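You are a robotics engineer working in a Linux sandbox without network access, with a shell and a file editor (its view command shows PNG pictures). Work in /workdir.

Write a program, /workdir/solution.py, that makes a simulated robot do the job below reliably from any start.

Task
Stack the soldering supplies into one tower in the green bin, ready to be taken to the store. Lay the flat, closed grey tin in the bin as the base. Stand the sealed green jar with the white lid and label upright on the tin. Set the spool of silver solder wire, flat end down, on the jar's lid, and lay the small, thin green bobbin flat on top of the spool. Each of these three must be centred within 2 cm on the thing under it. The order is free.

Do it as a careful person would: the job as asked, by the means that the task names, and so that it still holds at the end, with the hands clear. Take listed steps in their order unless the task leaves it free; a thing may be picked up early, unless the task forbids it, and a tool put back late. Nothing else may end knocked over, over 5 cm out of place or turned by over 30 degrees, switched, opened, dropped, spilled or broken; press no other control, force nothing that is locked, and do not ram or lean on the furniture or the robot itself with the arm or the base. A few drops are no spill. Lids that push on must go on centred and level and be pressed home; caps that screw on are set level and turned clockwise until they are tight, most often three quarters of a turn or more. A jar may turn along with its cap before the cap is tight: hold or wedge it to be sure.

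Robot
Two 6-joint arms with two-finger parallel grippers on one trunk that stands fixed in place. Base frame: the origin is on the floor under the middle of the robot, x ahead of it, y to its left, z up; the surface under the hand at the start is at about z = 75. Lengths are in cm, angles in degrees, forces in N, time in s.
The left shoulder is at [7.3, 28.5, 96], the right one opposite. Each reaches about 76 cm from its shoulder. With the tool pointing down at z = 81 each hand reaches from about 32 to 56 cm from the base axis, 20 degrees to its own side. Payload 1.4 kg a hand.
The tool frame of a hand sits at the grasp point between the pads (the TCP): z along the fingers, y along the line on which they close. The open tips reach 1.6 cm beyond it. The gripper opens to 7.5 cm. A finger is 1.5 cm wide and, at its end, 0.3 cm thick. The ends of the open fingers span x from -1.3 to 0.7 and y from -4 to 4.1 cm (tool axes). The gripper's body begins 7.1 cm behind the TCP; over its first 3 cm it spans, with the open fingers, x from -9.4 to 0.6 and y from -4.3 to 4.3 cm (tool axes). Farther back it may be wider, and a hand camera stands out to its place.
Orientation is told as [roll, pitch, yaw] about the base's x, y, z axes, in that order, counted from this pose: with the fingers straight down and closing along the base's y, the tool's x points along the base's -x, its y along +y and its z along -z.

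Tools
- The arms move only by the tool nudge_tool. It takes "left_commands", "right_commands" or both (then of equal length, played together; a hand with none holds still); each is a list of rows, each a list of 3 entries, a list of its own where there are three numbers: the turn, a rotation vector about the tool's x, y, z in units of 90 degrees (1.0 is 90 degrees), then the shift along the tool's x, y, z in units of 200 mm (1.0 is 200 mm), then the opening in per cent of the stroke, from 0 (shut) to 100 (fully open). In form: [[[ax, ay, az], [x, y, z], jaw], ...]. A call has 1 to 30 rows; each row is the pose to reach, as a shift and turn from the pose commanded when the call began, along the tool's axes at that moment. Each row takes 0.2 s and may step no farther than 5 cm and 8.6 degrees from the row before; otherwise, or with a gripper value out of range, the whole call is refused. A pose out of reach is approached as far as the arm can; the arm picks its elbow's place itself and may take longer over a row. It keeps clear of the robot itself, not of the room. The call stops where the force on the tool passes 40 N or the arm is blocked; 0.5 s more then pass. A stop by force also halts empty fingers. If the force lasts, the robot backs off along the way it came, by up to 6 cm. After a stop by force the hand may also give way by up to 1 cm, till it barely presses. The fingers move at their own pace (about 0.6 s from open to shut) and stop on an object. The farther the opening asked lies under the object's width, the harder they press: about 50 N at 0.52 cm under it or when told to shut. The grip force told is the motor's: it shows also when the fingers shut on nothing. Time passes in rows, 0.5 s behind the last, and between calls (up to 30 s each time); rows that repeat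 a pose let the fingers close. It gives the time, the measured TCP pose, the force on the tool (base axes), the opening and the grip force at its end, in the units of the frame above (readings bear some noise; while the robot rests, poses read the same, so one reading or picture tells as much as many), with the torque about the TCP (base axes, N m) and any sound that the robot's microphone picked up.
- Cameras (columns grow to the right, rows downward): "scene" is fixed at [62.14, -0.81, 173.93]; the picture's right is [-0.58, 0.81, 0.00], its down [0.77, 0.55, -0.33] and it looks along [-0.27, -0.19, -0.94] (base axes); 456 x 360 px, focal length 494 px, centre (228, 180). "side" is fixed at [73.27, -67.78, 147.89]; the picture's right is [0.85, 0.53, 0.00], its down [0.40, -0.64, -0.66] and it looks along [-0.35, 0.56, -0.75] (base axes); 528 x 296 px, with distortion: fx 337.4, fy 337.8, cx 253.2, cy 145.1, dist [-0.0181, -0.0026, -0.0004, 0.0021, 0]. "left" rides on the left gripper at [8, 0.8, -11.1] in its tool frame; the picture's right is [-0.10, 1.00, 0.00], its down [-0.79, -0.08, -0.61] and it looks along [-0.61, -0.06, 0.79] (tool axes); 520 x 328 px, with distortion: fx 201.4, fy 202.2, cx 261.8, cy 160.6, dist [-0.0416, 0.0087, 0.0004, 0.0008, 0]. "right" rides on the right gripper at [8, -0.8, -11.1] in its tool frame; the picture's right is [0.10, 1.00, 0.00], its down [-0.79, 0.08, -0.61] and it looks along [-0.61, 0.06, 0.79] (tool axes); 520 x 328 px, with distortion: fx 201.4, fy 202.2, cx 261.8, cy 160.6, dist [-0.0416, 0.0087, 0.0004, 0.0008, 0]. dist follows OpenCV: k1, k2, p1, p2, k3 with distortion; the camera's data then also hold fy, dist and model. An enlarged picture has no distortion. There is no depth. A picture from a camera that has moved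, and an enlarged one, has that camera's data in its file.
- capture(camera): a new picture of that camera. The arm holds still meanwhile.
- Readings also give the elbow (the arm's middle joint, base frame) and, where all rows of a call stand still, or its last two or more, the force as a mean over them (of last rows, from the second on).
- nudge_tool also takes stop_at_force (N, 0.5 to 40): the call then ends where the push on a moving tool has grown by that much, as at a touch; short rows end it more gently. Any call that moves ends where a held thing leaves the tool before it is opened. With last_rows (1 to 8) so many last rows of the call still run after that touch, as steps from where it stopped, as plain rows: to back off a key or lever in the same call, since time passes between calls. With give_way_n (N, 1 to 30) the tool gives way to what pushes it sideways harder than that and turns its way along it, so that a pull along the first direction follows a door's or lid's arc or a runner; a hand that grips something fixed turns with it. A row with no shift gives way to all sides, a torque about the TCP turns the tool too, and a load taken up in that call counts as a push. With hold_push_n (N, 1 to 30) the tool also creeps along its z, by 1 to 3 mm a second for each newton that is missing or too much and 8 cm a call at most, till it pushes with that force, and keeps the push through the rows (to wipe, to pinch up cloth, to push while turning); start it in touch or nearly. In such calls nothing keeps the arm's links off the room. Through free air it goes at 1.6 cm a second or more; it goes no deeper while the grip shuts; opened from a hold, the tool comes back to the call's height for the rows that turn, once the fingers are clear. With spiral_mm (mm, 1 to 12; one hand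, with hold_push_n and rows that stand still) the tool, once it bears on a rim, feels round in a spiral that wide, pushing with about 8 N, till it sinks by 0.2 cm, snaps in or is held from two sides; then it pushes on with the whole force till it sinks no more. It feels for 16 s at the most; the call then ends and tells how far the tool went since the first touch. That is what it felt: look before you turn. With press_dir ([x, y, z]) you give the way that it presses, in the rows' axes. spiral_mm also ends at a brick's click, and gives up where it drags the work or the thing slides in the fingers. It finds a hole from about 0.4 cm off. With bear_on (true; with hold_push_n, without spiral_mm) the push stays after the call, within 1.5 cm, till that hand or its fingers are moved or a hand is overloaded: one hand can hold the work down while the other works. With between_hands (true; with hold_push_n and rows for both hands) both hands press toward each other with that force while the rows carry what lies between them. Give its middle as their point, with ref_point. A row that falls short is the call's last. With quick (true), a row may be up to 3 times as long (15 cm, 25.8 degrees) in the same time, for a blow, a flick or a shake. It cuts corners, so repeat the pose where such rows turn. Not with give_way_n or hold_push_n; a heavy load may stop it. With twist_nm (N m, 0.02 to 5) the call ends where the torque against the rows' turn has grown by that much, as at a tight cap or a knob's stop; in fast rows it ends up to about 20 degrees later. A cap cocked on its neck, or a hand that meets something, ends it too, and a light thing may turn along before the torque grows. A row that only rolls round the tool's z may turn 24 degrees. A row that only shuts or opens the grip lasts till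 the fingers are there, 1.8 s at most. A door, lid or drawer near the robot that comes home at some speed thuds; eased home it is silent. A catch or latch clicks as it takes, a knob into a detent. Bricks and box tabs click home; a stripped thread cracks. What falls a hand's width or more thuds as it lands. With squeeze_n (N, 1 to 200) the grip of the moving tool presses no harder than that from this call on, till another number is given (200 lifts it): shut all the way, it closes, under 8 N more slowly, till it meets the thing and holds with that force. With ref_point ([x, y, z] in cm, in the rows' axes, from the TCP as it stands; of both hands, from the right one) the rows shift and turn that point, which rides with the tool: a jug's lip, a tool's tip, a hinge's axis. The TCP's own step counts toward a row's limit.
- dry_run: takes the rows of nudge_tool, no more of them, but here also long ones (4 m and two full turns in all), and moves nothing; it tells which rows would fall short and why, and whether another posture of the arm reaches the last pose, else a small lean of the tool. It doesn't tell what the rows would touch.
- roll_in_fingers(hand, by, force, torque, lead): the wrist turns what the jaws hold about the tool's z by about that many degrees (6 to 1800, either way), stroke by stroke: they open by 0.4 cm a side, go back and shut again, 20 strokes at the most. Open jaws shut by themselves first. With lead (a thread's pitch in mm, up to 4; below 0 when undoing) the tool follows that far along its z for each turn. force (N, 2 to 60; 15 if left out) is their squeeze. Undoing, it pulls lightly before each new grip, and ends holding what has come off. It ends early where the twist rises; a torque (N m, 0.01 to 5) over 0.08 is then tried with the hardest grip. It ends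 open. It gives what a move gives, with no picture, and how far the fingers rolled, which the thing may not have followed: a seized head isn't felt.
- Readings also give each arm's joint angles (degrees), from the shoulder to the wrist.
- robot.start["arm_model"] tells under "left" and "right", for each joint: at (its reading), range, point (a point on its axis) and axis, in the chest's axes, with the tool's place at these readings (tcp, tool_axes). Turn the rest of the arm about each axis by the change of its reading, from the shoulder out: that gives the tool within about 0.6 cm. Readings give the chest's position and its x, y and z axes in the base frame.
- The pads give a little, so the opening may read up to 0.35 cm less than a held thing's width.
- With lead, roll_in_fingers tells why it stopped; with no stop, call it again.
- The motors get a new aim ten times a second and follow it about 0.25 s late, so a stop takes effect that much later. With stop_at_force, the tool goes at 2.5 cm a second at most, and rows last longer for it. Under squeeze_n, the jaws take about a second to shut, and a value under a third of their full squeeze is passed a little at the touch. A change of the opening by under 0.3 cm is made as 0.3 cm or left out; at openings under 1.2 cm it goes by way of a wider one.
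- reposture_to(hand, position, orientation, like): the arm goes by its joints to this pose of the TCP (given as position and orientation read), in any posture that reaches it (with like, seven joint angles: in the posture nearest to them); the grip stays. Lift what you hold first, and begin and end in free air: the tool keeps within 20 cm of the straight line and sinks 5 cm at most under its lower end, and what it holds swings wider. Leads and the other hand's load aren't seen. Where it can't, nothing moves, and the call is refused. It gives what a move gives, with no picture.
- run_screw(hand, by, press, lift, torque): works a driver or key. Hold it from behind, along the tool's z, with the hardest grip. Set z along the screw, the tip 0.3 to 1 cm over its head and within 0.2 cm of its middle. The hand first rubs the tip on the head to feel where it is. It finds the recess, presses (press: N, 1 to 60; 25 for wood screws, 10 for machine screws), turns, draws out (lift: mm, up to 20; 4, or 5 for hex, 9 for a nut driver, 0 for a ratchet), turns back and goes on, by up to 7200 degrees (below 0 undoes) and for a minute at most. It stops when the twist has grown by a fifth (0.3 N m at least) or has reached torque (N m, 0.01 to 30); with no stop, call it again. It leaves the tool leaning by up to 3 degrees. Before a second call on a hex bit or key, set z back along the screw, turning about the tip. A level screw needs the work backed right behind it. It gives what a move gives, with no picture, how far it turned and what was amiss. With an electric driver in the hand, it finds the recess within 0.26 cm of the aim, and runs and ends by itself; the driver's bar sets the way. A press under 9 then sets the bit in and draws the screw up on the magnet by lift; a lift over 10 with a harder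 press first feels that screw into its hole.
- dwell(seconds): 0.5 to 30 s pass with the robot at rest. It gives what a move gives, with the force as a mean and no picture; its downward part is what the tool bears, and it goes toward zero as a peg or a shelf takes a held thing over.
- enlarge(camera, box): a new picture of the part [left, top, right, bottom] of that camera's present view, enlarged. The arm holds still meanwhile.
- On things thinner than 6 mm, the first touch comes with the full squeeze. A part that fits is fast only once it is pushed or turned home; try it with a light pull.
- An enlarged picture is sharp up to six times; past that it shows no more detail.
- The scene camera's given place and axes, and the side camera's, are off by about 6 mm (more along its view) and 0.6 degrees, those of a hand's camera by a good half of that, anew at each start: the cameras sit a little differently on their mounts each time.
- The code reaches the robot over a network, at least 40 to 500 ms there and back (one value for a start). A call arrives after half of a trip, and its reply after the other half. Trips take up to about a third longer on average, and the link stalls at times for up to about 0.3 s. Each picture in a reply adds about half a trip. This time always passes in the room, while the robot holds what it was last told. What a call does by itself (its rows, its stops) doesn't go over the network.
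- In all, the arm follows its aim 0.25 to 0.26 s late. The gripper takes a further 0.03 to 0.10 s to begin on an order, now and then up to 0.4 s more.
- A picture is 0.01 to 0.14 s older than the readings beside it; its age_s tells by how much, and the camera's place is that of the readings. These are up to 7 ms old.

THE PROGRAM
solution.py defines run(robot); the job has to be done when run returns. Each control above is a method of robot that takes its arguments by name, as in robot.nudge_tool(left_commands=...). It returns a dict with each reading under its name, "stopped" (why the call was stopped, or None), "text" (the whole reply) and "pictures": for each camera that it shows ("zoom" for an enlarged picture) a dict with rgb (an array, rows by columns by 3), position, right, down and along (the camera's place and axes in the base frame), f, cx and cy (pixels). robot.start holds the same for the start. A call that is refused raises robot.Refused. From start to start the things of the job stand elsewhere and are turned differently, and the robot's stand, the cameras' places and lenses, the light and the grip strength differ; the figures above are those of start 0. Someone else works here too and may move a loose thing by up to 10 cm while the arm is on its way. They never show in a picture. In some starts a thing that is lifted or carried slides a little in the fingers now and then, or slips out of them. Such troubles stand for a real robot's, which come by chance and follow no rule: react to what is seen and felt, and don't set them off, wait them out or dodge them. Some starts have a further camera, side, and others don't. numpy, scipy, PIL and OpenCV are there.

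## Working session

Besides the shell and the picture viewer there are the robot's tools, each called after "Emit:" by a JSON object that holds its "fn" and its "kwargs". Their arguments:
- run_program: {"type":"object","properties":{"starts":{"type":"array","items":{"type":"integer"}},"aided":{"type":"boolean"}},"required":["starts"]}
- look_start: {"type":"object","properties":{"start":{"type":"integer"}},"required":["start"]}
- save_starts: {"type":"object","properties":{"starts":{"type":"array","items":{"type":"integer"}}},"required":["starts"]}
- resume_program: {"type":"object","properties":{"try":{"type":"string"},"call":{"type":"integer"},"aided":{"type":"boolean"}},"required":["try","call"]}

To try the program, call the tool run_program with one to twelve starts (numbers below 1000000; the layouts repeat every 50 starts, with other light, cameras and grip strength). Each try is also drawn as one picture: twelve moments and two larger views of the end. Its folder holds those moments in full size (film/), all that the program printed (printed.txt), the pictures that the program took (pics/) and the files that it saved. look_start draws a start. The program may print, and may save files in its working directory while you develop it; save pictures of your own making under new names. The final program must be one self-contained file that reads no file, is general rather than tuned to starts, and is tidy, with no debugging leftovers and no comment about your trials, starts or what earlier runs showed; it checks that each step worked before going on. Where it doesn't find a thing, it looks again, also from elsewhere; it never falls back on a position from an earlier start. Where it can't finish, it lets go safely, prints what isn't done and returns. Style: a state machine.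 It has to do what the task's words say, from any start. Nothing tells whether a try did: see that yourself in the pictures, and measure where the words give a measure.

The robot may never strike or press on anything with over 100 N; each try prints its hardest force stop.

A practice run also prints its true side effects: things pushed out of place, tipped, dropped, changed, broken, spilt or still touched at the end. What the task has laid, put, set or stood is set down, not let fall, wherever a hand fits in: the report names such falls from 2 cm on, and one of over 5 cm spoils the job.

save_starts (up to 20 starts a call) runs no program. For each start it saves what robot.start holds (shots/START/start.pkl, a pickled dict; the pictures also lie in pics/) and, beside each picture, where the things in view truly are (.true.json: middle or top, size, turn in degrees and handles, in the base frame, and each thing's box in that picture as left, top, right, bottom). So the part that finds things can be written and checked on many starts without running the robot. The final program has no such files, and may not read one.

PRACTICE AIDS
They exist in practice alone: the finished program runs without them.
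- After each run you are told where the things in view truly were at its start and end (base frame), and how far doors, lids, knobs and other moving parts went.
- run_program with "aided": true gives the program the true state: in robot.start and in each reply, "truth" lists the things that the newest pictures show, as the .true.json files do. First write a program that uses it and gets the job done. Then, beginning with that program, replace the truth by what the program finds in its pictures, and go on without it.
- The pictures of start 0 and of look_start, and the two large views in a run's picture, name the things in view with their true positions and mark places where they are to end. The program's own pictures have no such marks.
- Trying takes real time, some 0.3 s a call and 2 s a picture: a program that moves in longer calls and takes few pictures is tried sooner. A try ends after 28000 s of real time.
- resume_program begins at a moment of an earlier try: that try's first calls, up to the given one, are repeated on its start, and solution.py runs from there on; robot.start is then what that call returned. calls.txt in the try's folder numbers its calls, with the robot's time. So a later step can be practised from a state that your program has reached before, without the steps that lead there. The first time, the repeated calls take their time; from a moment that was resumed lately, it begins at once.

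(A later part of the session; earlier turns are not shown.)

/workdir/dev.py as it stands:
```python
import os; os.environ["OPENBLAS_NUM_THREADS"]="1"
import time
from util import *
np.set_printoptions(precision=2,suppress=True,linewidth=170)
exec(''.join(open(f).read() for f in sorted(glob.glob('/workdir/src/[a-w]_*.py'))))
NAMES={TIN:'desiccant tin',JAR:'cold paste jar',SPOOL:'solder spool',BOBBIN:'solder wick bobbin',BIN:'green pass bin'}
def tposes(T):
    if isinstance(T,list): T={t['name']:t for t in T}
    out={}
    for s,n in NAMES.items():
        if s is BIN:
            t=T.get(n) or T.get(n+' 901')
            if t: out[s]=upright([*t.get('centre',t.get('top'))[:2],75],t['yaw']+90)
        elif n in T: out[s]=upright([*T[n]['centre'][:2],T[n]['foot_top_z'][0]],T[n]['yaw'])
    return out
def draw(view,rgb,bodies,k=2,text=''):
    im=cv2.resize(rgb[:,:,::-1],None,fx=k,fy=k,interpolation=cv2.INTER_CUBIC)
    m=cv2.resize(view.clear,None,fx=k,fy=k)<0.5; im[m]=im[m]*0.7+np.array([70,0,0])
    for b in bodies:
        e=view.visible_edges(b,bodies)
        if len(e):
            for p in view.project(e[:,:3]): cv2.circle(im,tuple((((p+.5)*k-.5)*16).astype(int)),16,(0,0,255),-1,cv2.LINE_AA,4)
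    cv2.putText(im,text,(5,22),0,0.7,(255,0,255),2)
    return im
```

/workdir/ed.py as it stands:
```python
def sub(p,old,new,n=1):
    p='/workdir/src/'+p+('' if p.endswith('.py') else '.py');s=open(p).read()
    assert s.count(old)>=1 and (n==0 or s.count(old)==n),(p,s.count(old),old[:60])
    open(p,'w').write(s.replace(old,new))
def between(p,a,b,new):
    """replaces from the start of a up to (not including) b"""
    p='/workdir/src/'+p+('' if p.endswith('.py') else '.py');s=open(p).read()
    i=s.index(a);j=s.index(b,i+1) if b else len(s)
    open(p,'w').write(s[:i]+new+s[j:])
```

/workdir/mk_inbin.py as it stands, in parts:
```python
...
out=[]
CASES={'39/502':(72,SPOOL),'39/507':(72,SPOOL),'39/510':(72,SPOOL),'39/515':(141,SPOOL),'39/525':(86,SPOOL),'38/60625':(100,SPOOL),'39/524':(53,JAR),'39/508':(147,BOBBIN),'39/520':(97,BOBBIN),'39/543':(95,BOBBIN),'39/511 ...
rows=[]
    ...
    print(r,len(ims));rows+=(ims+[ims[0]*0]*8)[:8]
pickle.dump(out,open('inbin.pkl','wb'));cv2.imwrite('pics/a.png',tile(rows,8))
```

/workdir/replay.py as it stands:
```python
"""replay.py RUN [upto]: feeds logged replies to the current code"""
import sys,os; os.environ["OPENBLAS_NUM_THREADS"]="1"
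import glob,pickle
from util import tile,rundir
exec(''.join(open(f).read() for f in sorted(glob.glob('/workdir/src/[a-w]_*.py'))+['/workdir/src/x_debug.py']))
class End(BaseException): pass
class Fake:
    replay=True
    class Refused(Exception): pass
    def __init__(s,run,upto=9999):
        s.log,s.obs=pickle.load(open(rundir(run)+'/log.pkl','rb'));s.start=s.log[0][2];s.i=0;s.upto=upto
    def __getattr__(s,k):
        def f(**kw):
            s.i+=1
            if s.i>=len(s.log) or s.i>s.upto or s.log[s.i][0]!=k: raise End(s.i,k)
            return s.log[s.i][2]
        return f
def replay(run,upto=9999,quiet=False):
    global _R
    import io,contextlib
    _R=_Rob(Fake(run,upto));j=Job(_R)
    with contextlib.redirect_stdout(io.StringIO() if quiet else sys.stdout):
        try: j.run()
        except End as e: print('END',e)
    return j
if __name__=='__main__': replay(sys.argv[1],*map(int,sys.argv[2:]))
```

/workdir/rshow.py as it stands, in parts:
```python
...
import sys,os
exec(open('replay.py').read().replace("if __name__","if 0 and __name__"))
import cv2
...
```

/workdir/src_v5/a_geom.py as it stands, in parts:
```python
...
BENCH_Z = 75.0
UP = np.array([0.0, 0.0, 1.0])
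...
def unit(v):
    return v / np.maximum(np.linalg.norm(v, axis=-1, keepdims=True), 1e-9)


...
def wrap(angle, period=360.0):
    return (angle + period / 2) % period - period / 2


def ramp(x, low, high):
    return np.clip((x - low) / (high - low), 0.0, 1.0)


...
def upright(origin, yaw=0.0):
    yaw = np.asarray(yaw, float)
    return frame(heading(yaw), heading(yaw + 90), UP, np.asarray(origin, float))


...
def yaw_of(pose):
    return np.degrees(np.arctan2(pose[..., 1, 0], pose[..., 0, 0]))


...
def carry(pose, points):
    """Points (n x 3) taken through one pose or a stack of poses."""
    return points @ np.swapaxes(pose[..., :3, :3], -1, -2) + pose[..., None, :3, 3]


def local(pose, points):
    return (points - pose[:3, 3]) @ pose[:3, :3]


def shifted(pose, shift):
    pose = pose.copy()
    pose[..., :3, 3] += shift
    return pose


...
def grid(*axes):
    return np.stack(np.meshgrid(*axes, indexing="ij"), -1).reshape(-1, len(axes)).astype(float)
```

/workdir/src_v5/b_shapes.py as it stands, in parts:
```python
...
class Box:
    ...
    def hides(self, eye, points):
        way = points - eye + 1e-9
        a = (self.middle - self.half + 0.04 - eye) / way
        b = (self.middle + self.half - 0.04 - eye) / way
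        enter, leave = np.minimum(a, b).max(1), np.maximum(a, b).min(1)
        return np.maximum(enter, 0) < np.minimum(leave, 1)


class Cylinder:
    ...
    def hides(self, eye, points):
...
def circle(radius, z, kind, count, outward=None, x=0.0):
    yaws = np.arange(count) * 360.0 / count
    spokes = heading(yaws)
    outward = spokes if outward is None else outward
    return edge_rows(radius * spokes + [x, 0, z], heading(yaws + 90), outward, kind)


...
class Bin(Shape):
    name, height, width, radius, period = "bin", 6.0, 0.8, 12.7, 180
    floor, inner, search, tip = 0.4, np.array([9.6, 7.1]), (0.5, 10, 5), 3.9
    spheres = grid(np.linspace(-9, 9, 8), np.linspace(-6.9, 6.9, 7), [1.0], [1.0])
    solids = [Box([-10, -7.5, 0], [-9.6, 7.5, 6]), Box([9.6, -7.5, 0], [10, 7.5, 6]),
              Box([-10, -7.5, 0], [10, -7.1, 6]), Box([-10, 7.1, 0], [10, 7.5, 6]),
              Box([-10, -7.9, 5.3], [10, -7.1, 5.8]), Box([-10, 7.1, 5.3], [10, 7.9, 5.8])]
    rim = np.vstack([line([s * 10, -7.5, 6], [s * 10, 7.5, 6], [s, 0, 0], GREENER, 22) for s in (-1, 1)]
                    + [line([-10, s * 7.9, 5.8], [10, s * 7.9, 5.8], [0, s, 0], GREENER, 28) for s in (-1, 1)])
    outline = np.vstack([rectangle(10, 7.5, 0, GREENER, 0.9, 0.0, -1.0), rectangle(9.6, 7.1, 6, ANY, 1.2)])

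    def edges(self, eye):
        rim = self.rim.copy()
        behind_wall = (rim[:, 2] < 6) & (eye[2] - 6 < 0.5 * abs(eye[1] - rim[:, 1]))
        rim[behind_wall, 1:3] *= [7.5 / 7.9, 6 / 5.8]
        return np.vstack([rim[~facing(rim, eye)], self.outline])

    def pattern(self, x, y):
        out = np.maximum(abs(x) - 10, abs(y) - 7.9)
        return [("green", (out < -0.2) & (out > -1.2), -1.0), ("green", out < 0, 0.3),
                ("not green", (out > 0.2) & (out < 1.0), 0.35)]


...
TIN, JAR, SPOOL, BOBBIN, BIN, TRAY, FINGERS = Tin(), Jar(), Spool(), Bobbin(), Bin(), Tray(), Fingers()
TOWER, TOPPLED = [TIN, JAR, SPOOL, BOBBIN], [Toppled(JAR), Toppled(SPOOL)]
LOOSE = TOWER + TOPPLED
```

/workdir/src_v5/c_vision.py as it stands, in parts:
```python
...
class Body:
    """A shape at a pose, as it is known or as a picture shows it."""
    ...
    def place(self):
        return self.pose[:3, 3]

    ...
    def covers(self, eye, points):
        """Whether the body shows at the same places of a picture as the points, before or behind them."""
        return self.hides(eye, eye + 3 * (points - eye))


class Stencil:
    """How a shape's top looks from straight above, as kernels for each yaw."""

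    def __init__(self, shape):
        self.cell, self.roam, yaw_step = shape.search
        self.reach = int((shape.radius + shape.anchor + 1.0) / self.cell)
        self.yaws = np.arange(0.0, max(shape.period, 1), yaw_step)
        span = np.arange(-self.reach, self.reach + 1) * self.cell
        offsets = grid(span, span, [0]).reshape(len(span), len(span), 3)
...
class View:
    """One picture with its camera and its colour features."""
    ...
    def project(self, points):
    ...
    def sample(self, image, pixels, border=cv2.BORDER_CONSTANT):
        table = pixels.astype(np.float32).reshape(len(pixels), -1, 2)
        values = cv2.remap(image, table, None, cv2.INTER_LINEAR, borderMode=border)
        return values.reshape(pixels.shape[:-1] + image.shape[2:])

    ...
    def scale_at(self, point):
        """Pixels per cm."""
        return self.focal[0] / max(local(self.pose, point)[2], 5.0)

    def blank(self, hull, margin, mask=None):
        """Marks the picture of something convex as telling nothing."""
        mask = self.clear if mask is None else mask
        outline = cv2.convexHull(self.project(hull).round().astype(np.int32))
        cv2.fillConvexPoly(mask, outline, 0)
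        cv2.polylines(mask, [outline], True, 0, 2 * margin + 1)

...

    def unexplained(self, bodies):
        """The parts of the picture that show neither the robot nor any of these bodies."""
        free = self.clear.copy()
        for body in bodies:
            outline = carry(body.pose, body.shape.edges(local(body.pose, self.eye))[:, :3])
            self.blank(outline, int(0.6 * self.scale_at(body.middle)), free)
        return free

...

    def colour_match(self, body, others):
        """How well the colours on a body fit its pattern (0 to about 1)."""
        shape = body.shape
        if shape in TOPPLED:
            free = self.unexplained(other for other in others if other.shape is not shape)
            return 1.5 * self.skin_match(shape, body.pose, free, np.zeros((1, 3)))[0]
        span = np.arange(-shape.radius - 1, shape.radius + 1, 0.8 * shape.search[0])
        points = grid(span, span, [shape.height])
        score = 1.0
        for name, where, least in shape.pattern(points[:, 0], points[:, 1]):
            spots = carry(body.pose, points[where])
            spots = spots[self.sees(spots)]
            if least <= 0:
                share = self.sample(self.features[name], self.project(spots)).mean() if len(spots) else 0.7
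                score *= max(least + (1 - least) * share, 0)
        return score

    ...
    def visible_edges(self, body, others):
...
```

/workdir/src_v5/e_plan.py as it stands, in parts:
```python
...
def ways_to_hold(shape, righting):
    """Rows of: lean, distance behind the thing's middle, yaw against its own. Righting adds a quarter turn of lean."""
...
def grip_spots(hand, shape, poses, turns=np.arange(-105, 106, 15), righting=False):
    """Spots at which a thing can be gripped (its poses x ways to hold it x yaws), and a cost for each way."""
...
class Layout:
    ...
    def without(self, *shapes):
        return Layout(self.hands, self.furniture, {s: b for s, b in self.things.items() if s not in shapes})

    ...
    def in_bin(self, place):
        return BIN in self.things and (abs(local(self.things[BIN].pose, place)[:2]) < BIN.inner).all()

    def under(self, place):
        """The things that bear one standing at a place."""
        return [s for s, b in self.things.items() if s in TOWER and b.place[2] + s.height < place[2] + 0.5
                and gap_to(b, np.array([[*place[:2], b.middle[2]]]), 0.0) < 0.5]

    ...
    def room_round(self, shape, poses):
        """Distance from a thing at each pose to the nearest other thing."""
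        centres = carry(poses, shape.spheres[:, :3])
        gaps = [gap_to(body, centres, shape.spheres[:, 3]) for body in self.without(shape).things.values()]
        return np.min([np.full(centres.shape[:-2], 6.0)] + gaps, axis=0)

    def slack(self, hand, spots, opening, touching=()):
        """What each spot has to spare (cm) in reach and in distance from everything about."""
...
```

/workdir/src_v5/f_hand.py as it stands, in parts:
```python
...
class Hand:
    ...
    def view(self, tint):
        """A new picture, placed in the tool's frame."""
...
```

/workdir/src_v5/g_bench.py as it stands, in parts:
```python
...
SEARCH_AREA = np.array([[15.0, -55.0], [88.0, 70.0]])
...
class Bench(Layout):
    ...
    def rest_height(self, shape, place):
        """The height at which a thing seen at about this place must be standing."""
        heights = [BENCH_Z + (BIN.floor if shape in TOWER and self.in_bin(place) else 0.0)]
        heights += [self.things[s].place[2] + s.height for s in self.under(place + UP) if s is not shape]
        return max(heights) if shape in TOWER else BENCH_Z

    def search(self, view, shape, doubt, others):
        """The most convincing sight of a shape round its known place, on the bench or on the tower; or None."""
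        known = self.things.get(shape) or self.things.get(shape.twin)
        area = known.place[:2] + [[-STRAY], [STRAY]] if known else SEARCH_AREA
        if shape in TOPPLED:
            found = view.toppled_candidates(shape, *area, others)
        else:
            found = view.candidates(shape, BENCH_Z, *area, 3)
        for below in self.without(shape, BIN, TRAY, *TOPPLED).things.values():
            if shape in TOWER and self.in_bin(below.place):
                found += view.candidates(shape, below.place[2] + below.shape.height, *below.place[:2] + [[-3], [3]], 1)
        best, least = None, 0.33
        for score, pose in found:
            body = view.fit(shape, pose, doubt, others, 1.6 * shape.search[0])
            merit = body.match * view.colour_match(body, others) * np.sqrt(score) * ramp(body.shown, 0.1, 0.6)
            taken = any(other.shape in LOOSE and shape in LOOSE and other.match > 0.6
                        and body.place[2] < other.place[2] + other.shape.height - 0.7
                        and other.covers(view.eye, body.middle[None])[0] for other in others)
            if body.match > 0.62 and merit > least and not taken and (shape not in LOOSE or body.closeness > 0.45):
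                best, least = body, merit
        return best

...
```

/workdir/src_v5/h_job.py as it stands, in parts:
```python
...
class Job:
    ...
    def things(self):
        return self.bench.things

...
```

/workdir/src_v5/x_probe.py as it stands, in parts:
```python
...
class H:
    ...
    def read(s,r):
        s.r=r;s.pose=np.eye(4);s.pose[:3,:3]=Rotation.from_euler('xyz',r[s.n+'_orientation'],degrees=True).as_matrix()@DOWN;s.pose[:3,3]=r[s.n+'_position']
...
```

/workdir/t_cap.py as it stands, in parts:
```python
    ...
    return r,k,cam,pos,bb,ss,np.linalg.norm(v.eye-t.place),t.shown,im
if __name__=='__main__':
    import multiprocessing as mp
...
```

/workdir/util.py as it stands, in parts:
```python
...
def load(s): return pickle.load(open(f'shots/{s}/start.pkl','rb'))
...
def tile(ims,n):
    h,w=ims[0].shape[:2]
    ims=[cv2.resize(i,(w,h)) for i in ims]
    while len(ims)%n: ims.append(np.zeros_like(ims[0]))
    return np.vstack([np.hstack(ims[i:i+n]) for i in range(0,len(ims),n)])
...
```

View /workdir/pics/a.png

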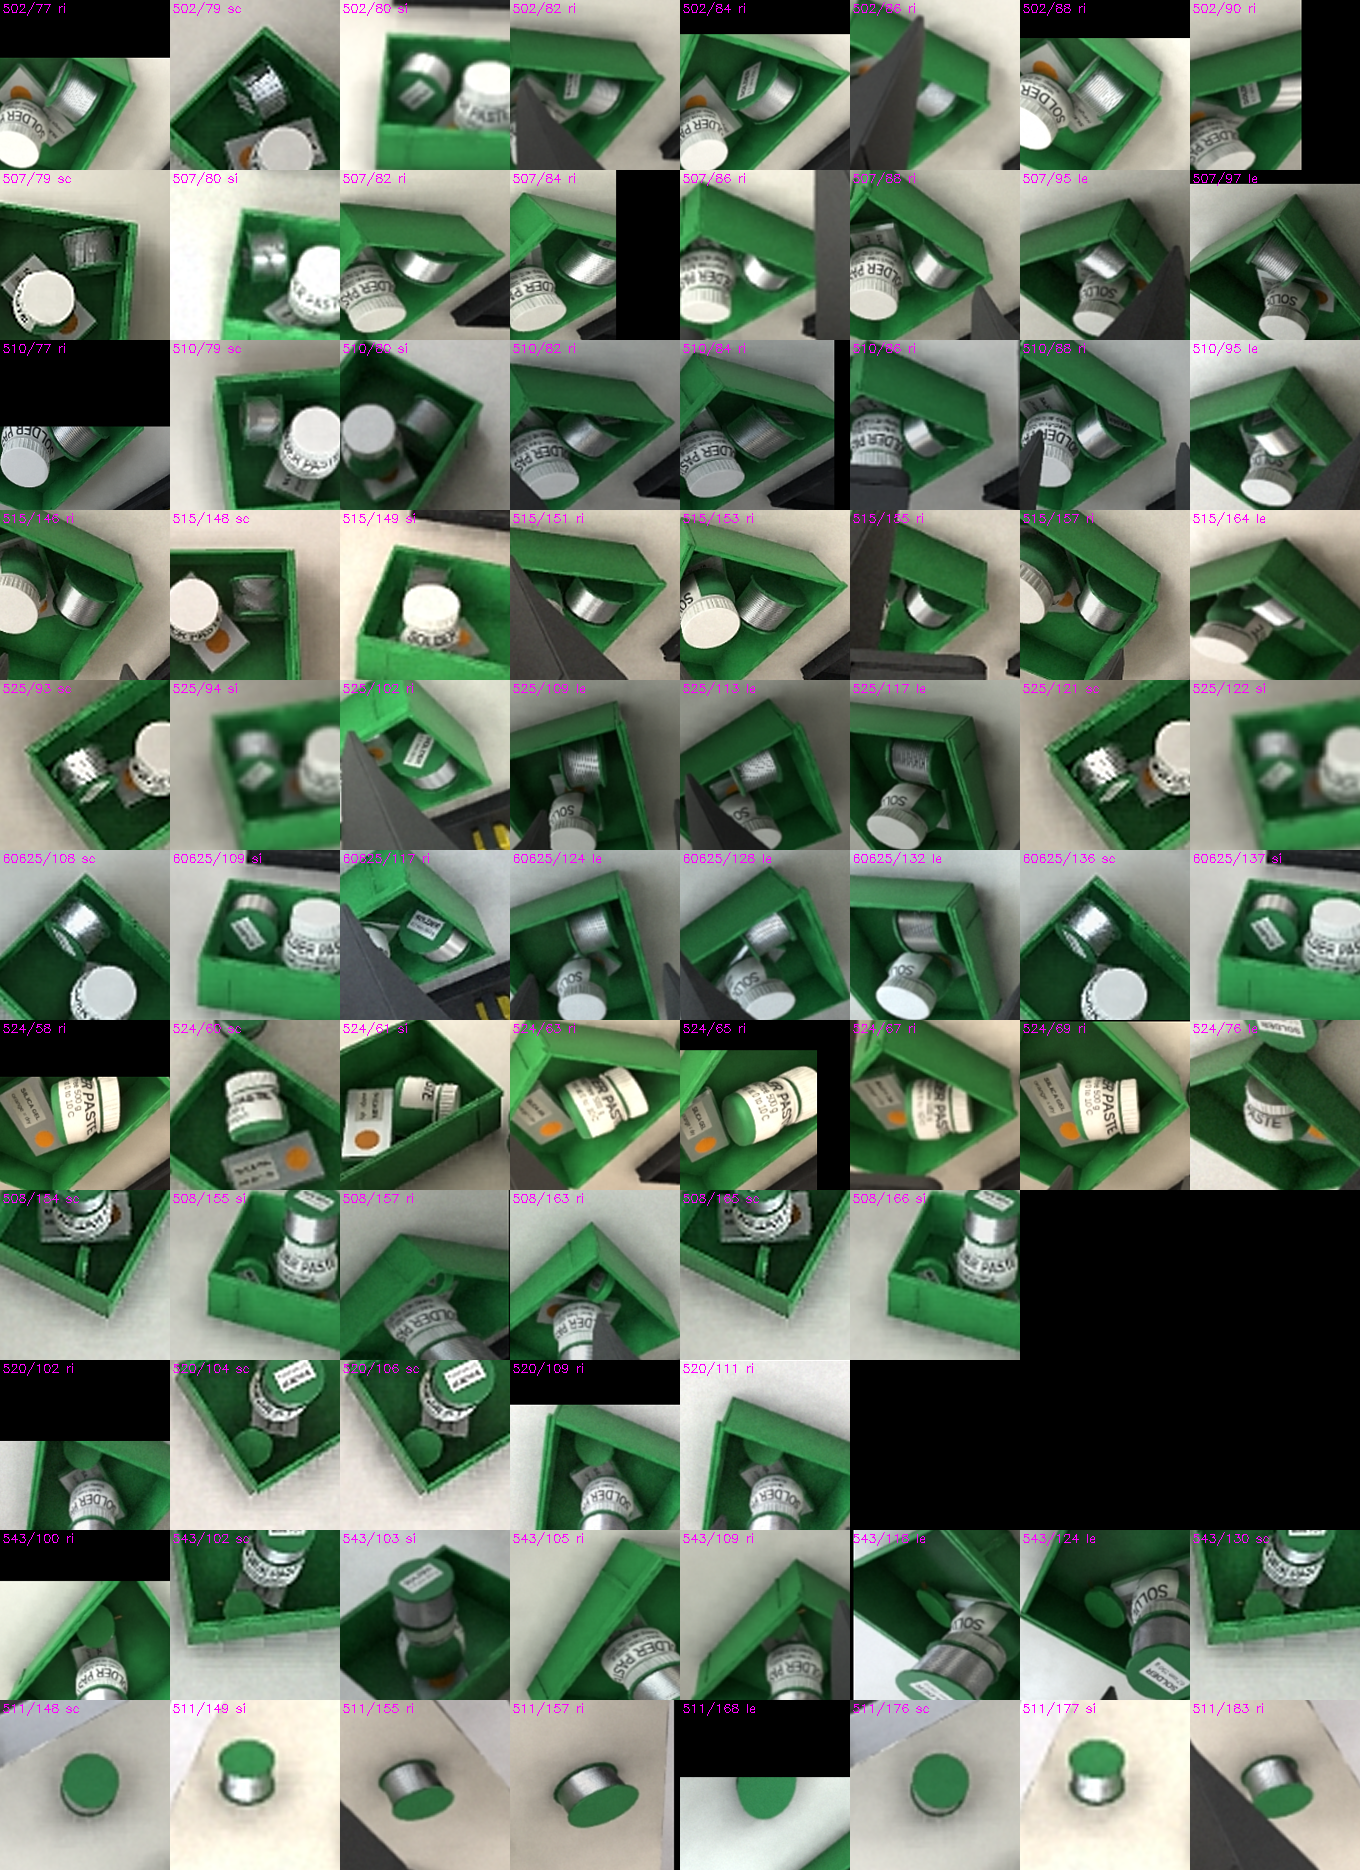

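```bash
cd /workdir && cat > t_e.py <<'E'
from ed import *
between('c_vision','    def unexplained(self, bodies):','    def colour_match(','''    def backdrop(self, bodies, inside):
        """Where the picture should show the bare bench, or else the bare inside of the bin, and how bare it looks."""
        free = self.clear.copy()
        for body in bodies:
            if inside and body.shape is BIN:
                round_opening = np.ones_like(free)
                self.blank(carry(body.pose, BIN.opening), 0, round_opening)
                free *= 1 - round_opening
            else:
                outline = carry(body.pose, body.shape.edges(local(body.pose, self.eye))[:, :3])
                self.blank(outline, int(0.6 * self.scale_at(body.middle)), free)
        return free, "green" if inside else "not green"

    def patches(self, image, z, low, high):
        """Middles, at a height and between two corners, of the patches in an image that are of a thing's size."""
        xs, ys = (np.arange(a, b, 0.2) for a, b in zip(low, high))
        marked = self.sample(image, self.project(grid(xs, ys, [z]).reshape(len(xs), -1, 3))) > 0.4
        _, labels, boxes, _ = cv2.connectedComponentsWithStats(cv2.dilate(marked.astype(np.uint8), np.ones((15, 15))))
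        return [np.array([xs[i + tall // 2], ys[j + wide // 2], z]) for label, (j, i, wide, tall, _) in enumerate(boxes)
                if 20 < marked[labels == label].sum() < 3000]

    def skin_match(self, shape, pose, free, ground, shifts):
        """How well the colours on a toppled shape and round it fit (0 to 1), at each of these shifts from a pose."""
        body = Body(shape, pose)
        edges = self.visible_edges(body, [])[::2]
        outward = unit(np.cross(edges[:, 3:6], edges[:, :3] - self.eye))
        halo = np.vstack([edges[:, :3] + way * outward for way in (-0.5, 0.5)])
        parts = [(ground, halo[~body.covers(self.eye, halo)], -1.0)]
        for name, points, least in shape.twin.skin:
            points = carry(pose @ shape.lie, points)
            parts.append((name, points[~body.hides(self.eye, points)], least))
        score = np.ones(len(shifts))
        for name, points, least in (part for part in parts if len(part[1])):
            pixels = self.project(points + shifts[:, None])
            known = self.sample(free, pixels)
            fit = least + (1 - least) * self.sample(self.features[name], pixels)
            score *= np.maximum((known * fit + 0.7 * (1 - known)).mean(1), 0)
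        return score

    def toppled_candidates(self, shape, inside, low, high, others):
        """Likely (score, pose) of a toppled shape, outside the bin or inside, tried round each patch unexplained."""
        shifts, found = grid(*[np.arange(-3.6, 3.7, 0.4)] * 2, [0]), []
        free, ground = self.backdrop(others, inside)
        z = BENCH_Z + inside * BIN.floor + shape.height / 2
        for middle in self.patches((1 - self.features[ground]) * free, z, low, high):
            poses = upright(middle - shape.height / 2 * UP, np.arange(0, 360, 10))
            scores = np.array([self.skin_match(shape, pose, free, ground, shifts) for pose in poses])
            best = scores.max(1)
            peaks = best * (best >= np.maximum(np.roll(best, 1), np.roll(best, -1)))
            found += [(best[k], shifted(poses[k], shifts[scores[k].argmax()]))
                      for k in np.argsort(-peaks)[:3] if peaks[k] > max(0.12, 0.6 * best.max())]
        return [(score, pose) for score, pose in found if in_bin(pose[:3, 3], others) == inside]

''')
sub('c_vision','''            free = self.unexplained(other for other in others if other.shape is not shape)
            return 1.5 * self.skin_match(shape, body.pose, free, np.zeros((1, 3)))[0]''','''            backdrop = self.backdrop([b for b in others if b.shape is not shape], in_bin(body.place, others))
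            return 1.5 * self.skin_match(shape, body.pose, *backdrop, np.zeros((1, 3)))[0]''')
sub('c_vision','''class Stencil:''','''def in_bin(place, bodies):
    return any(body.shape is BIN and (abs(local(body.pose, place)[:2]) < BIN.inner).all() for body in bodies)


class Stencil:''')
sub('e_plan','''        return BIN in self.things and (abs(local(self.things[BIN].pose, place)[:2]) < BIN.inner).all()''','''        return in_bin(place, self.things.values())''')
sub('b_shapes','''    spheres = grid(np.linspace(-9, 9, 8)''','''    opening = grid([-9.4, 9.4], [-6.9, 6.9], [6])
    spheres = grid(np.linspace(-9, 9, 8)''')
sub('g_bench','''        heights = [BENCH_Z + (BIN.floor if shape in TOWER and self.in_bin(place) else 0.0)]
        heights += [self.things[s].place[2] + s.height for s in self.under(place + UP) if s is not shape]
        return max(heights) if shape in TOWER else BENCH_Z''','''        ground = BENCH_Z + (BIN.floor if shape in LOOSE and self.in_bin(place) else 0.0)
        tops = [self.things[s].place[2] + s.height for s in self.under(place + UP) if s is not shape]
        return max([ground] + tops) if shape in TOWER else ground''')
sub('g_bench','''            found = view.toppled_candidates(shape, *area, others)''','''            found = sum((view.toppled_candidates(shape, inside, *area, others) for inside in (False, True)), [])''')
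E
python3 t_e.py
cat > t_inbin.py <<'E'
from dev import *
import sys
D=[d for d in pickle.load(open('inbin.pkl','rb')) if d[7]!='bobbin' and d[0]!='39/511'];S={s.name:s for s in [*LOOSE,BIN,TRAY]}
def one(i):
    r,k,cam,pic,pose,clear,B,name,c=D[i];s=S[name]
    v=View(pic);v.pose=pose;v.clear=np.unpackbits(clear)[:v.clear.size].reshape(v.clear.shape).astype(np.float32)
    others=[Body(S[n],p) for n,p,_ in B if S[n] not in (s,s.twin)]
    t0=time.time();F=[]
    for sc,p in v.toppled_candidates(s.twin,True,*SEARCH_AREA,others):
        b=v.fit(s.twin,p,(.5,.5,.3,.7,.7,8),others,1.6*s.search[0]);b.sc=sc;b.cm=v.colour_match(b,others);b.merit=b.match*b.cm*np.sqrt(sc)*ramp(b.shown,.1,.6);F.append(b)
    F.sort(key=lambda b:-b.merit);f=lambda b:'m%.2f c%.2f s%.1f sc%.2f cm%.1f M%.2f e%.1f,%.1f y%.0f'%(b.match,b.closeness,b.shown,b.sc,b.cm,b.merit,*(b.place-c)[:2],yaw_of(b.pose))
    ok=bool(F) and F[0].match>.62 and F[0].closeness>.45 and F[0].merit>.33
    txt='%s %s/%d %s %.1fs '%('ok ' if ok else 'no ',r[3:],k,cam[:2],time.time()-t0)+' | '.join(map(f,F[:1]))
    p=v.project(c[None])[0];h=v.scale_at(c)*7;M=np.array([[90/h,0,90-90/h*p[0]],[0,90/h,90-90/h*p[1]]]);im=cv2.warpAffine(pic['rgb'][:,:,::-1],M,(180,180),flags=cv2.INTER_CUBIC)
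    if F:
        for q in v.project(v.visible_edges(F[0],others)[:,:3]): cv2.circle(im,tuple((M@[*q,1]).round().astype(int)),1,(0,0,255),-1)
    cv2.putText(im,'%s/%d %.2f%s'%(r[3:],k,F[0].match if F else 0,' ok'*int(ok)),(2,12),0,.4,(255,0,255),1)
    return ok,txt,im,r
if __name__=='__main__':
    import multiprocessing as mp
    I=[];
    for r in dict.fromkeys(d[0] for d in D): I+=[i for i,d in enumerate(D) if d[0]==r][:8]
    R=mp.Pool(2).map(one,I)
    for ok,txt,*_ in R: print(txt)
    print(sum(x[0] for x in R),len(R))
    cv2.imwrite('pics/a.png',tile([x[2] for x in R],8))
E
python3 t_inbin.py
```

```text
no  502/77 ri 0.4s m0.76 c0.38 s0.6 sc0.48 cm0.7 M0.38 e-0.1,-0.3 y82
ok  502/79 sc 0.4s m0.64 c0.47 s1.0 sc0.64 cm0.9 M0.47 e0.9,-0.2 y-101
no  502/80 si 0.4s m0.54 c0.38 s1.0 sc0.71 cm1.0 M0.45 e-0.3,0.3 y-99
ok  502/82 ri 0.4s m0.82 c0.56 s0.6 sc0.48 cm0.7 M0.38 e0.4,-0.7 y-100
ok  502/84 ri 0.4s m0.92 c0.54 s1.0 sc0.61 cm0.9 M0.62 e0.6,-0.2 y-99
no  502/86 ri 0.3s m0.52 c0.41 s0.3 sc0.28 cm0.4 M0.04 e0.5,-0.3 y80
no  502/88 ri 0.4s m0.85 c0.58 s0.8 sc0.40 cm0.6 M0.31 e0.2,-0.2 y80
no  502/90 ri 0.3s m0.82 c0.60 s0.4 sc0.38 cm0.5 M0.16 e0.2,-0.8 y-98
no  507/79 sc 0.4s m0.87 c0.45 s1.0 sc0.64 cm0.9 M0.61 e-0.3,0.5 y-160
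no  507/80 si 0.3s m0.61 c0.35 s0.9 sc0.49 cm0.6 M0.25 e0.8,2.4 y16
no  507/82 ri 0.3s m0.53 c0.37 s0.6 sc0.34 cm0.5 M0.14 e0.4,-0.3 y97
no  507/84 ri 0.3s m0.66 c0.35 s0.5 sc0.46 cm0.6 M0.22 e-0.1,0.0 y73
no  507/86 ri 0.6s m0.60 c0.36 s0.6 sc0.32 cm0.5 M0.15 e0.5,1.3 y-164
no  507/88 ri 0.4s m0.68 c0.37 s0.7 sc0.38 cm0.5 M0.22 e0.4,0.6 y77
no  507/95 le 0.4s m0.45 c0.27 s0.8 sc0.30 cm0.3 M0.08 e1.0,-2.9 y12
no  507/97 le 0.4s m0.53 c0.30 s0.9 sc0.46 cm0.7 M0.26 e1.5,-2.0 y-152
no  510/77 ri 0.4s m0.62 c0.38 s0.5 sc0.33 cm0.5 M0.14 e2.6,-0.6 y-93
no  510/79 sc 0.4s m0.52 c0.31 s0.9 sc0.50 cm0.7 M0.26 e0.5,-0.3 y-1
no  510/80 si 0.4s m0.69 c0.47 s0.7 sc0.45 cm0.7 M0.30 e0.2,0.7 y-179
no  510/82 ri 0.3s m0.45 c0.30 s0.6 sc0.34 cm0.5 M0.14 e0.5,-1.0 y81
no  510/84 ri 0.4s m0.46 c0.27 s0.7 sc0.45 cm0.6 M0.19 e0.6,-0.4 y51
no  510/86 ri 0.6s m0.47 c0.25 s0.6 sc0.33 cm0.4 M0.11 e1.4,-0.5 y-49
no  510/88 ri 0.4s m0.52 c0.27 s0.8 sc0.38 cm0.5 M0.16 e0.7,0.5 y-42
no  510/95 le 0.3s m0.60 c0.37 s0.8 sc0.27 cm0.3 M0.08 e-2.1,-2.1 y-73
ok  515/146 ri 0.3s m0.91 c0.63 s0.9 sc0.56 cm0.7 M0.45 e0.1,-0.0 y6
no  515/148 sc 0.3s m0.57 c0.32 s0.9 sc0.57 cm0.9 M0.39 e0.4,-1.1 y-173
no  515/149 si 0.2s 
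no  515/151 ri 0.3s m0.85 c0.62 s0.5 sc0.43 cm0.5 M0.23 e-0.3,-0.1 y4
ok  515/153 ri 0.3s m0.90 c0.63 s0.8 sc0.57 cm0.8 M0.54 e0.7,0.6 y4
no  515/155 ri 0.5s m0.70 c0.52 s0.7 sc0.35 cm0.5 M0.20 e0.2,0.2 y2
ok  515/157 ri 0.3s m0.90 c0.61 s0.8 sc0.47 cm0.5 M0.34 e0.5,0.6 y1
no  515/164 le 0.3s m0.36 c0.30 s0.3 sc0.34 cm0.5 M0.05 e4.3,-4.9 y-137
no  525/93 sc 0.3s m0.50 c0.34 s1.0 sc0.64 cm0.9 M0.36 e-0.3,-0.9 y77
no  525/94 si 0.3s m0.61 c0.34 s0.9 sc0.56 cm0.8 M0.36 e-0.3,0.9 y18
no  525/102 ri 0.3s m0.69 c0.47 s0.6 sc0.55 cm0.7 M0.32 e-0.6,-0.8 y-94
no  525/109 le 0.4s m0.49 c0.28 s1.0 sc0.50 cm0.7 M0.25 e0.7,-0.9 y-87
no  525/113 le 0.4s m0.82 c0.66 s0.5 sc0.33 cm0.4 M0.15 e-1.1,-1.3 y-94
no  525/117 le 0.4s m0.90 c0.53 s0.6 sc0.38 cm0.6 M0.30 e-0.6,-0.9 y-99
no  525/121 sc 0.4s m0.52 c0.34 s1.0 sc0.63 cm0.9 M0.37 e-0.3,-0.9 y77
no  525/122 si 0.4s m0.62 c0.35 s0.9 sc0.57 cm0.8 M0.37 e-0.3,0.9 y19
ok  60625/108 sc 0.4s m0.62 c0.48 s1.0 sc0.63 cm0.8 M0.41 e-1.1,-0.2 y-84
no  60625/109 si 0.4s m0.55 c0.32 s0.7 sc0.59 cm0.9 M0.36 e-0.7,2.8 y178
ok  60625/117 ri 0.3s m0.71 c0.57 s0.7 sc0.54 cm0.8 M0.42 e-1.0,0.2 y-84
no  60625/124 le 0.3s m0.68 c0.35 s0.9 sc0.50 cm0.7 M0.32 e-0.2,0.2 y-82
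no  60625/128 le 0.3s m0.68 c0.38 s0.7 sc0.39 cm0.6 M0.25 e0.1,0.1 y-82
no  60625/132 le 0.3s m0.77 c0.47 s0.5 sc0.38 cm0.5 M0.20 e-0.9,-0.1 y-87
no  60625/136 sc 0.6s m0.61 c0.47 s1.0 sc0.64 cm0.8 M0.40 e-1.5,-1.1 y-84
no  60625/137 si 0.3s m0.69 c0.39 s0.6 sc0.54 cm0.7 M0.35 e-0.9,2.5 y24
ok  524/58 ri 0.3s m0.84 c0.54 s0.8 sc0.53 cm0.7 M0.46 e0.4,0.4 y141
no  524/60 sc 0.4s m0.67 c0.36 s1.0 sc0.80 cm1.1 M0.66 e-1.1,-0.3 y54
no  524/61 si 0.4s m0.54 c0.27 s0.9 sc0.53 cm0.8 M0.32 e-2.3,-1.9 y29
ok  524/63 ri 0.4s m0.82 c0.64 s1.0 sc0.55 cm0.7 M0.45 e-0.4,0.4 y141
ok  524/65 ri 0.4s m0.82 c0.49 s0.9 sc0.68 cm1.0 M0.68 e0.3,0.6 y140
no  524/67 ri 0.6s m0.55 c0.38 s0.9 sc0.48 cm0.6 M0.23 e0.6,1.1 y-133
no  524/69 ri 0.4s m0.65 c0.44 s1.0 sc0.57 cm0.7 M0.34 e-0.9,0.6 y-41
no  524/76 le 0.3s m0.50 c0.33 s0.9 sc0.56 cm0.6 M0.23 e-0.1,-4.5 y61
11 56
```

View /workdir/pics/a.png

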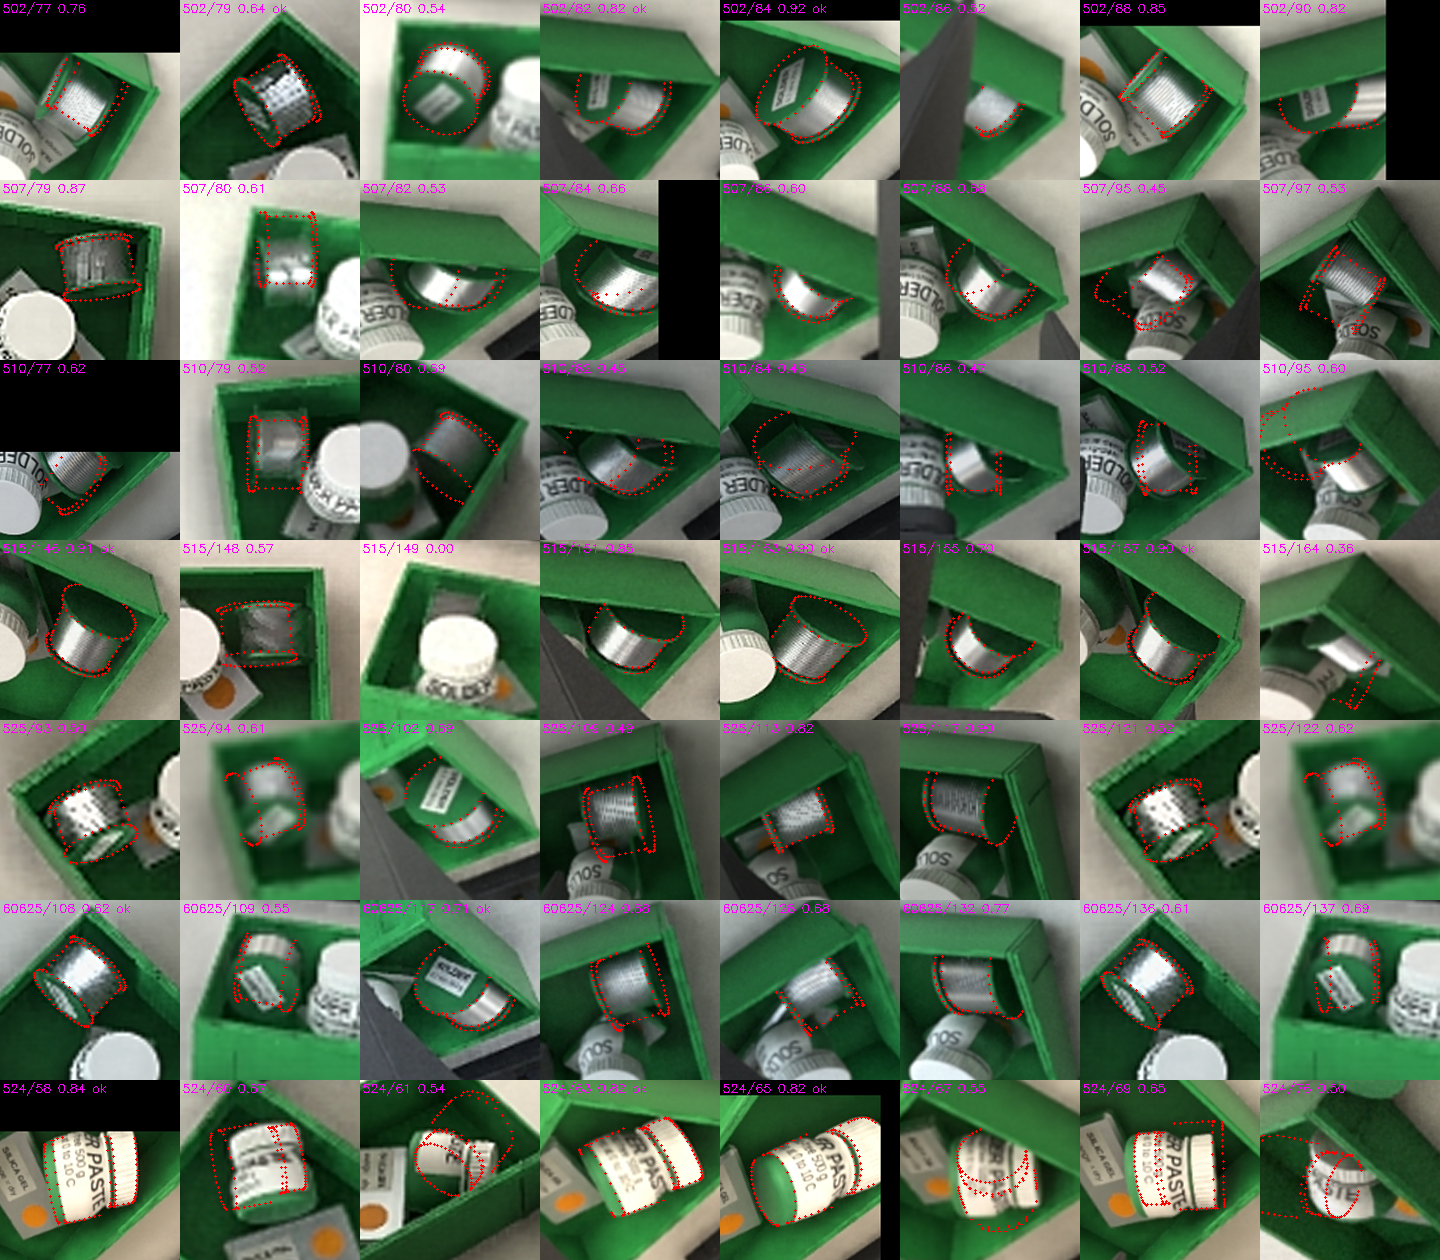

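```bash
cd /workdir && cat > t_extract.py <<'E'
import sys
exec(open('replay.py').read().replace("if __name__","if 0 and __name__"))
from dev import NAMES as _n
C={'39/502':(80,SPOOL,[48.1,-7.7],-99),'39/507':(80,SPOOL,[47.6,8.1],None),'39/510':(80,SPOOL,[48.8,3.9],None),'39/515':(145,SPOOL,[49.4,-5.7],4),'39/525':(94,SPOOL,[43.2,23.3],-96),'38/60625':(107,SPOOL,[42.5,24.4],-84),'39/524':(57,JAR,[46.6,-1.0],141)}
def one(r):
    n,s,c,yaw=C[r];j=replay(r,n-2,True);B=j.bench;out=[]
    T=[t for k,_,x in _R.r.log[n-8:] for t in x.get('truth') or [] if t['name']=='green pass bin']
    off=B.things[BIN].place[:2]-T[0].get('centre',T[0].get('top'))[:2] if T else 0
    for h in j.hands: h.load=None;h.bad_spots=[]
    B.things.pop(s,None)
    for y in [yaw] if yaw is not None else range(0,180,20):
        p=upright([*(c+off*np.ones(2)),75.4],y);B.things[s.twin]=Body(s.twin,p,.2)
        res=[]
        for L in (B,B.without(JAR),B.without(JAR,TIN)):
            best=[]
            for h in j.hands:
                sp,_=grip_spots(h,s.twin,p[None]);sp=sp.reshape(-1,6);W=ways_to_hold(s.twin,False)
                sl=np.where(W[:,2]%180==0,L.without(s.twin).slack(h,sp,s.width+1),L.without(s.twin).slack(h,sp,s.height+1))
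                k=sl.argmax();best.append((round(sl[k],1),*W[k,[0,2]]))
            res.append(np.array(max(best)))
        out.append('%s yaw%d room%.1f local %s %.0f '%(r,y,B.room_round(s.twin,p[None])[0],local(B.things[BIN].pose,p[:3,3])[:2].round(1),wrap(y-yaw_of(B.things[BIN].pose),180))+str(res).replace('array',''))
    return '\n'.join(out)
import multiprocessing as mp
print('\n'.join(mp.Pool(2).map(one,list(C))))
E
python3 t_extract.py
```

```text
39/502 yaw-99 room-1.4 local [-5.9  2.7] 77 [([-0.3, 30. , 90. ]), ([ 0.3,  0. , 90. ]), ([ 0.3,  0. , 90. ])]
39/507 yaw0 room0.6 local [-6.9  3.5] -4 [([-1.,  0., 90.]), ([-0.8, 30. , 90. ]), ([-0.8, 30. , 90. ])]
39/507 yaw20 room0.1 local [-6.9  3.5] 16 [([ -0.7,  30. , 270. ]), ([ -0.7,  30. , 270. ]), ([ -0.7,  30. , 270. ])]
39/507 yaw40 room-0.4 local [-6.9  3.5] 36 [([ -0.8,  30. , 270. ]), ([ -0.8,  30. , 270. ]), ([ -0.8,  30. , 270. ])]
39/507 yaw60 room-0.6 local [-6.9  3.5] 56 [([ -0.2,   0. , 270. ]), ([ -0.2,   0. , 270. ]), ([ -0.2,   0. , 270. ])]
39/507 yaw80 room-0.5 local [-6.9  3.5] 76 [([ -0.7,  30. , 270. ]), ([ -0.3,   0. , 180. ]), ([ -0.3,   0. , 180. ])]
39/507 yaw100 room-0.3 local [-6.9  3.5] -84 [([ -0.4,  30. , 270. ]), ([ -0.1,  30. , 180. ]), ([ -0.1,  30. , 180. ])]
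39/507 yaw120 room-0.6 local [-6.9  3.5] -64 [([ -0.8,  30. , 180. ]), ([ -0.5,  15. , 270. ]), ([ -0.5,  15. , 270. ])]
39/507 yaw140 room-0.5 local [-6.9  3.5] -44 [([ -0.8,  30. , 270. ]), ([-0.7, 15. , 90. ]), ([-0.7, 15. , 90. ])]
39/507 yaw160 room-0.1 local [-6.9  3.5] -24 [([-0.7, 30. , 90. ]), ([ -0.7,  30. , 270. ]), ([ -0.7,  30. , 270. ])]
39/510 yaw0 room-1.1 local [-5.4  3.4] -4 [([-1.,  0., 90.]), ([ -0.1,  15. , 270. ]), ([  0.2,  15. , 270. ])]
39/510 yaw20 room-1.5 local [-5.4  3.4] 16 [([ -0.6,  30. , 270. ]), ([  0.1,  15. , 270. ]), ([  0.1,  15. , 270. ])]
39/510 yaw40 room-1.0 local [-5.4  3.4] 36 [([ -0.4,  30. , 270. ]), ([  0.2,  15. , 270. ]), ([  0.2,  15. , 270. ])]
39/510 yaw60 room-1.0 local [-5.4  3.4] 56 [([ -0.6,  30. , 270. ]), ([ -0.3,  15. , 270. ]), ([ -0.3,  15. , 270. ])]
39/510 yaw80 room-1.5 local [-5.4  3.4] 76 [([ -0.6,  30. , 270. ]), ([ -0.4,  15. , 270. ]), ([ -0.4,  15. , 270. ])]
39/510 yaw100 room-1.2 local [-5.4  3.4] -84 [([ -0.9,  30. , 180. ]), ([ -0.3,  30. , 270. ]), ([ -0.3,  30. , 270. ])]
39/510 yaw120 room-0.4 local [-5.4  3.4] -64 [([ -0.8,  15. , 180. ]), ([ -0.1,  30. , 270. ]), ([ -0.1,  30. , 270. ])]
39/510 yaw140 room-0.2 local [-5.4  3.4] -44 [([ -0.7,  15. , 180. ]), ([-0.2, 15. , 90. ]), ([-0.1, 15. , 90. ])]
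39/510 yaw160 room-0.4 local [-5.4  3.4] -24 [([ -1.,  15., 180.]), ([-0.2, 15. , 90. ]), ([-0.1, 15. , 90. ])]
39/515 yaw4 room-0.3 local [-5.3  4.5] 0 [([  0.2,   0. , 270. ]), ([  0.2,   0. , 270. ]), ([  0.2,   0. , 270. ])]
39/525 yaw-96 room0.2 local [-6.2  2.7] 80 [([ 0., 15., 90.]), ([ 0.2,  0. , 90. ]), ([ 0.2,  0. , 90. ])]
38/60625 yaw-84 room-0.2 local [-6.8  3.6] -88 [([-0.4, 30. ,  0. ]), ([-0.1, 15. ,  0. ]), ([-0.1, 30. ,  0. ])]
39/524 yaw141 room-0.4 local [-8.1  3.9] -44 [([-0.,  0., 90.]), ([-0.,  0., 90.]), ([-0.,  0., 90.])]
```

```bash
cd /workdir && sed -i 's/sp=sp.reshape(-1,6);W=/sp=displaced(sp.reshape(-1,6),(s.twin.height-2-s.twin.tip)*UP);W=/; s/L.without(s.twin).slack(h,sp,s.width+1),/-9,/' t_extract.py && python3 t_extract.py | sed 's/  */ /g'
```

```text
39/502 yaw-99 room-1.4 local [-5.9 2.7] 77 [([ 0.2, 30. , 90. ]), ([ 1., 30., 90.]), ([ 1., 30., 90.])]
39/507 yaw0 room0.6 local [-6.9 3.5] -4 [([-0.4, 0. , 90. ]), ([-0.4, 0. , 90. ]), ([-0.4, 0. , 90. ])]
39/507 yaw20 room0.1 local [-6.9 3.5] 16 [([ -0.4, 15. , 270. ]), ([ -0.4, 15. , 270. ]), ([ -0.4, 15. , 270. ])]
39/507 yaw40 room-0.4 local [-6.9 3.5] 36 [([ -0.3, 15. , 270. ]), ([ -0.3, 15. , 270. ]), ([ -0.3, 15. , 270. ])]
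39/507 yaw60 room-0.6 local [-6.9 3.5] 56 [([ 0.1, 0. , 270. ]), ([ 0.1, 0. , 270. ]), ([ 0.1, 0. , 270. ])]
39/507 yaw80 room-0.5 local [-6.9 3.5] 76 [([ 0.2, 15. , 270. ]), ([ 0.2, 0. , 270. ]), ([ 0.2, 0. , 270. ])]
39/507 yaw100 room-0.3 local [-6.9 3.5] -84 [([ 0.3, 30. , 270. ]), ([ 0.3, 30. , 270. ]), ([ 0.3, 30. , 270. ])]
39/507 yaw120 room-0.6 local [-6.9 3.5] -64 [([ 0.2, 30. , 270. ]), ([ 0.3, 30. , 270. ]), ([ 0.3, 30. , 270. ])]
39/507 yaw140 room-0.5 local [-6.9 3.5] -44 [([ -0.2, 0. , 270. ]), ([ -0.2, 0. , 270. ]), ([ -0.2, 0. , 270. ])]
39/507 yaw160 room-0.1 local [-6.9 3.5] -24 [([ -0.4, 15. , 270. ]), ([ -0.4, 15. , 270. ]), ([ -0.4, 15. , 270. ])]
39/510 yaw0 room-1.1 local [-5.4 3.4] -4 [([-0.8, 0. , 90. ]), ([ 0.9, 15. , 270. ]), ([ 0.9, 15. , 270. ])]
39/510 yaw20 room-1.5 local [-5.4 3.4] 16 [([ -0.1, 30. , 270. ]), ([ 0.8, 15. , 270. ]), ([ 0.8, 15. , 270. ])]
39/510 yaw40 room-1.0 local [-5.4 3.4] 36 [([ 0.8, 30. , 270. ]), ([ 1., 15., 270.]), ([ 1., 15., 270.])]
39/510 yaw60 room-1.0 local [-5.4 3.4] 56 [([ 0.4, 30. , 270. ]), ([ 0.5, 15. , 270. ]), ([ 0.5, 15. , 270. ])]
39/510 yaw80 room-1.5 local [-5.4 3.4] 76 [([ -0.1, 30. , 270. ]), ([ 0.3, 30. , 270. ]), ([ 0.3, 30. , 270. ])]
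39/510 yaw100 room-1.2 local [-5.4 3.4] -84 [([ -0.8, 30. , 270. ]), ([ 0.5, 15. , 270. ]), ([ 0.5, 15. , 270. ])]
39/510 yaw120 room-0.4 local [-5.4 3.4] -64 [([ -1.2, 30. , 270. ]), ([ 0.5, 30. , 270. ]), ([ 0.5, 30. , 270. ])]
39/510 yaw140 room-0.2 local [-5.4 3.4] -44 [([ -1.1, 30. , 270. ]), ([ 0.8, 30. , 270. ]), ([ 0.8, 30. , 270. ])]
39/510 yaw160 room-0.4 local [-5.4 3.4] -24 [([-1.2, 30. , 90. ]), ([ 1., 30., 90.]), ([ 1., 30., 90.])]
39/515 yaw4 room-0.3 local [-5.3 4.5] 0 [([ 1., 30., 270.]), ([ 1., 30., 270.]), ([ 1., 30., 270.])]
39/525 yaw-96 room0.2 local [-6.2 2.7] 80 [([ 0.9, 15. , 90. ]), ([ 0.9, 0. , 90. ]), ([ 0.9, 0. , 90. ])]
38/60625 yaw-84 room-0.2 local [-6.8 3.6] -88 [([ 0.2, 15. , 90. ]), ([ 0.2, 15. , 90. ]), ([ 0.2, 15. , 90. ])]
39/524 yaw141 room-0.4 local [-8.1 3.9] -44 [([ 0.1, 15. , 90. ]), ([ 0.1, 15. , 90. ]), ([ 0.1, 15. , 90. ])]
```

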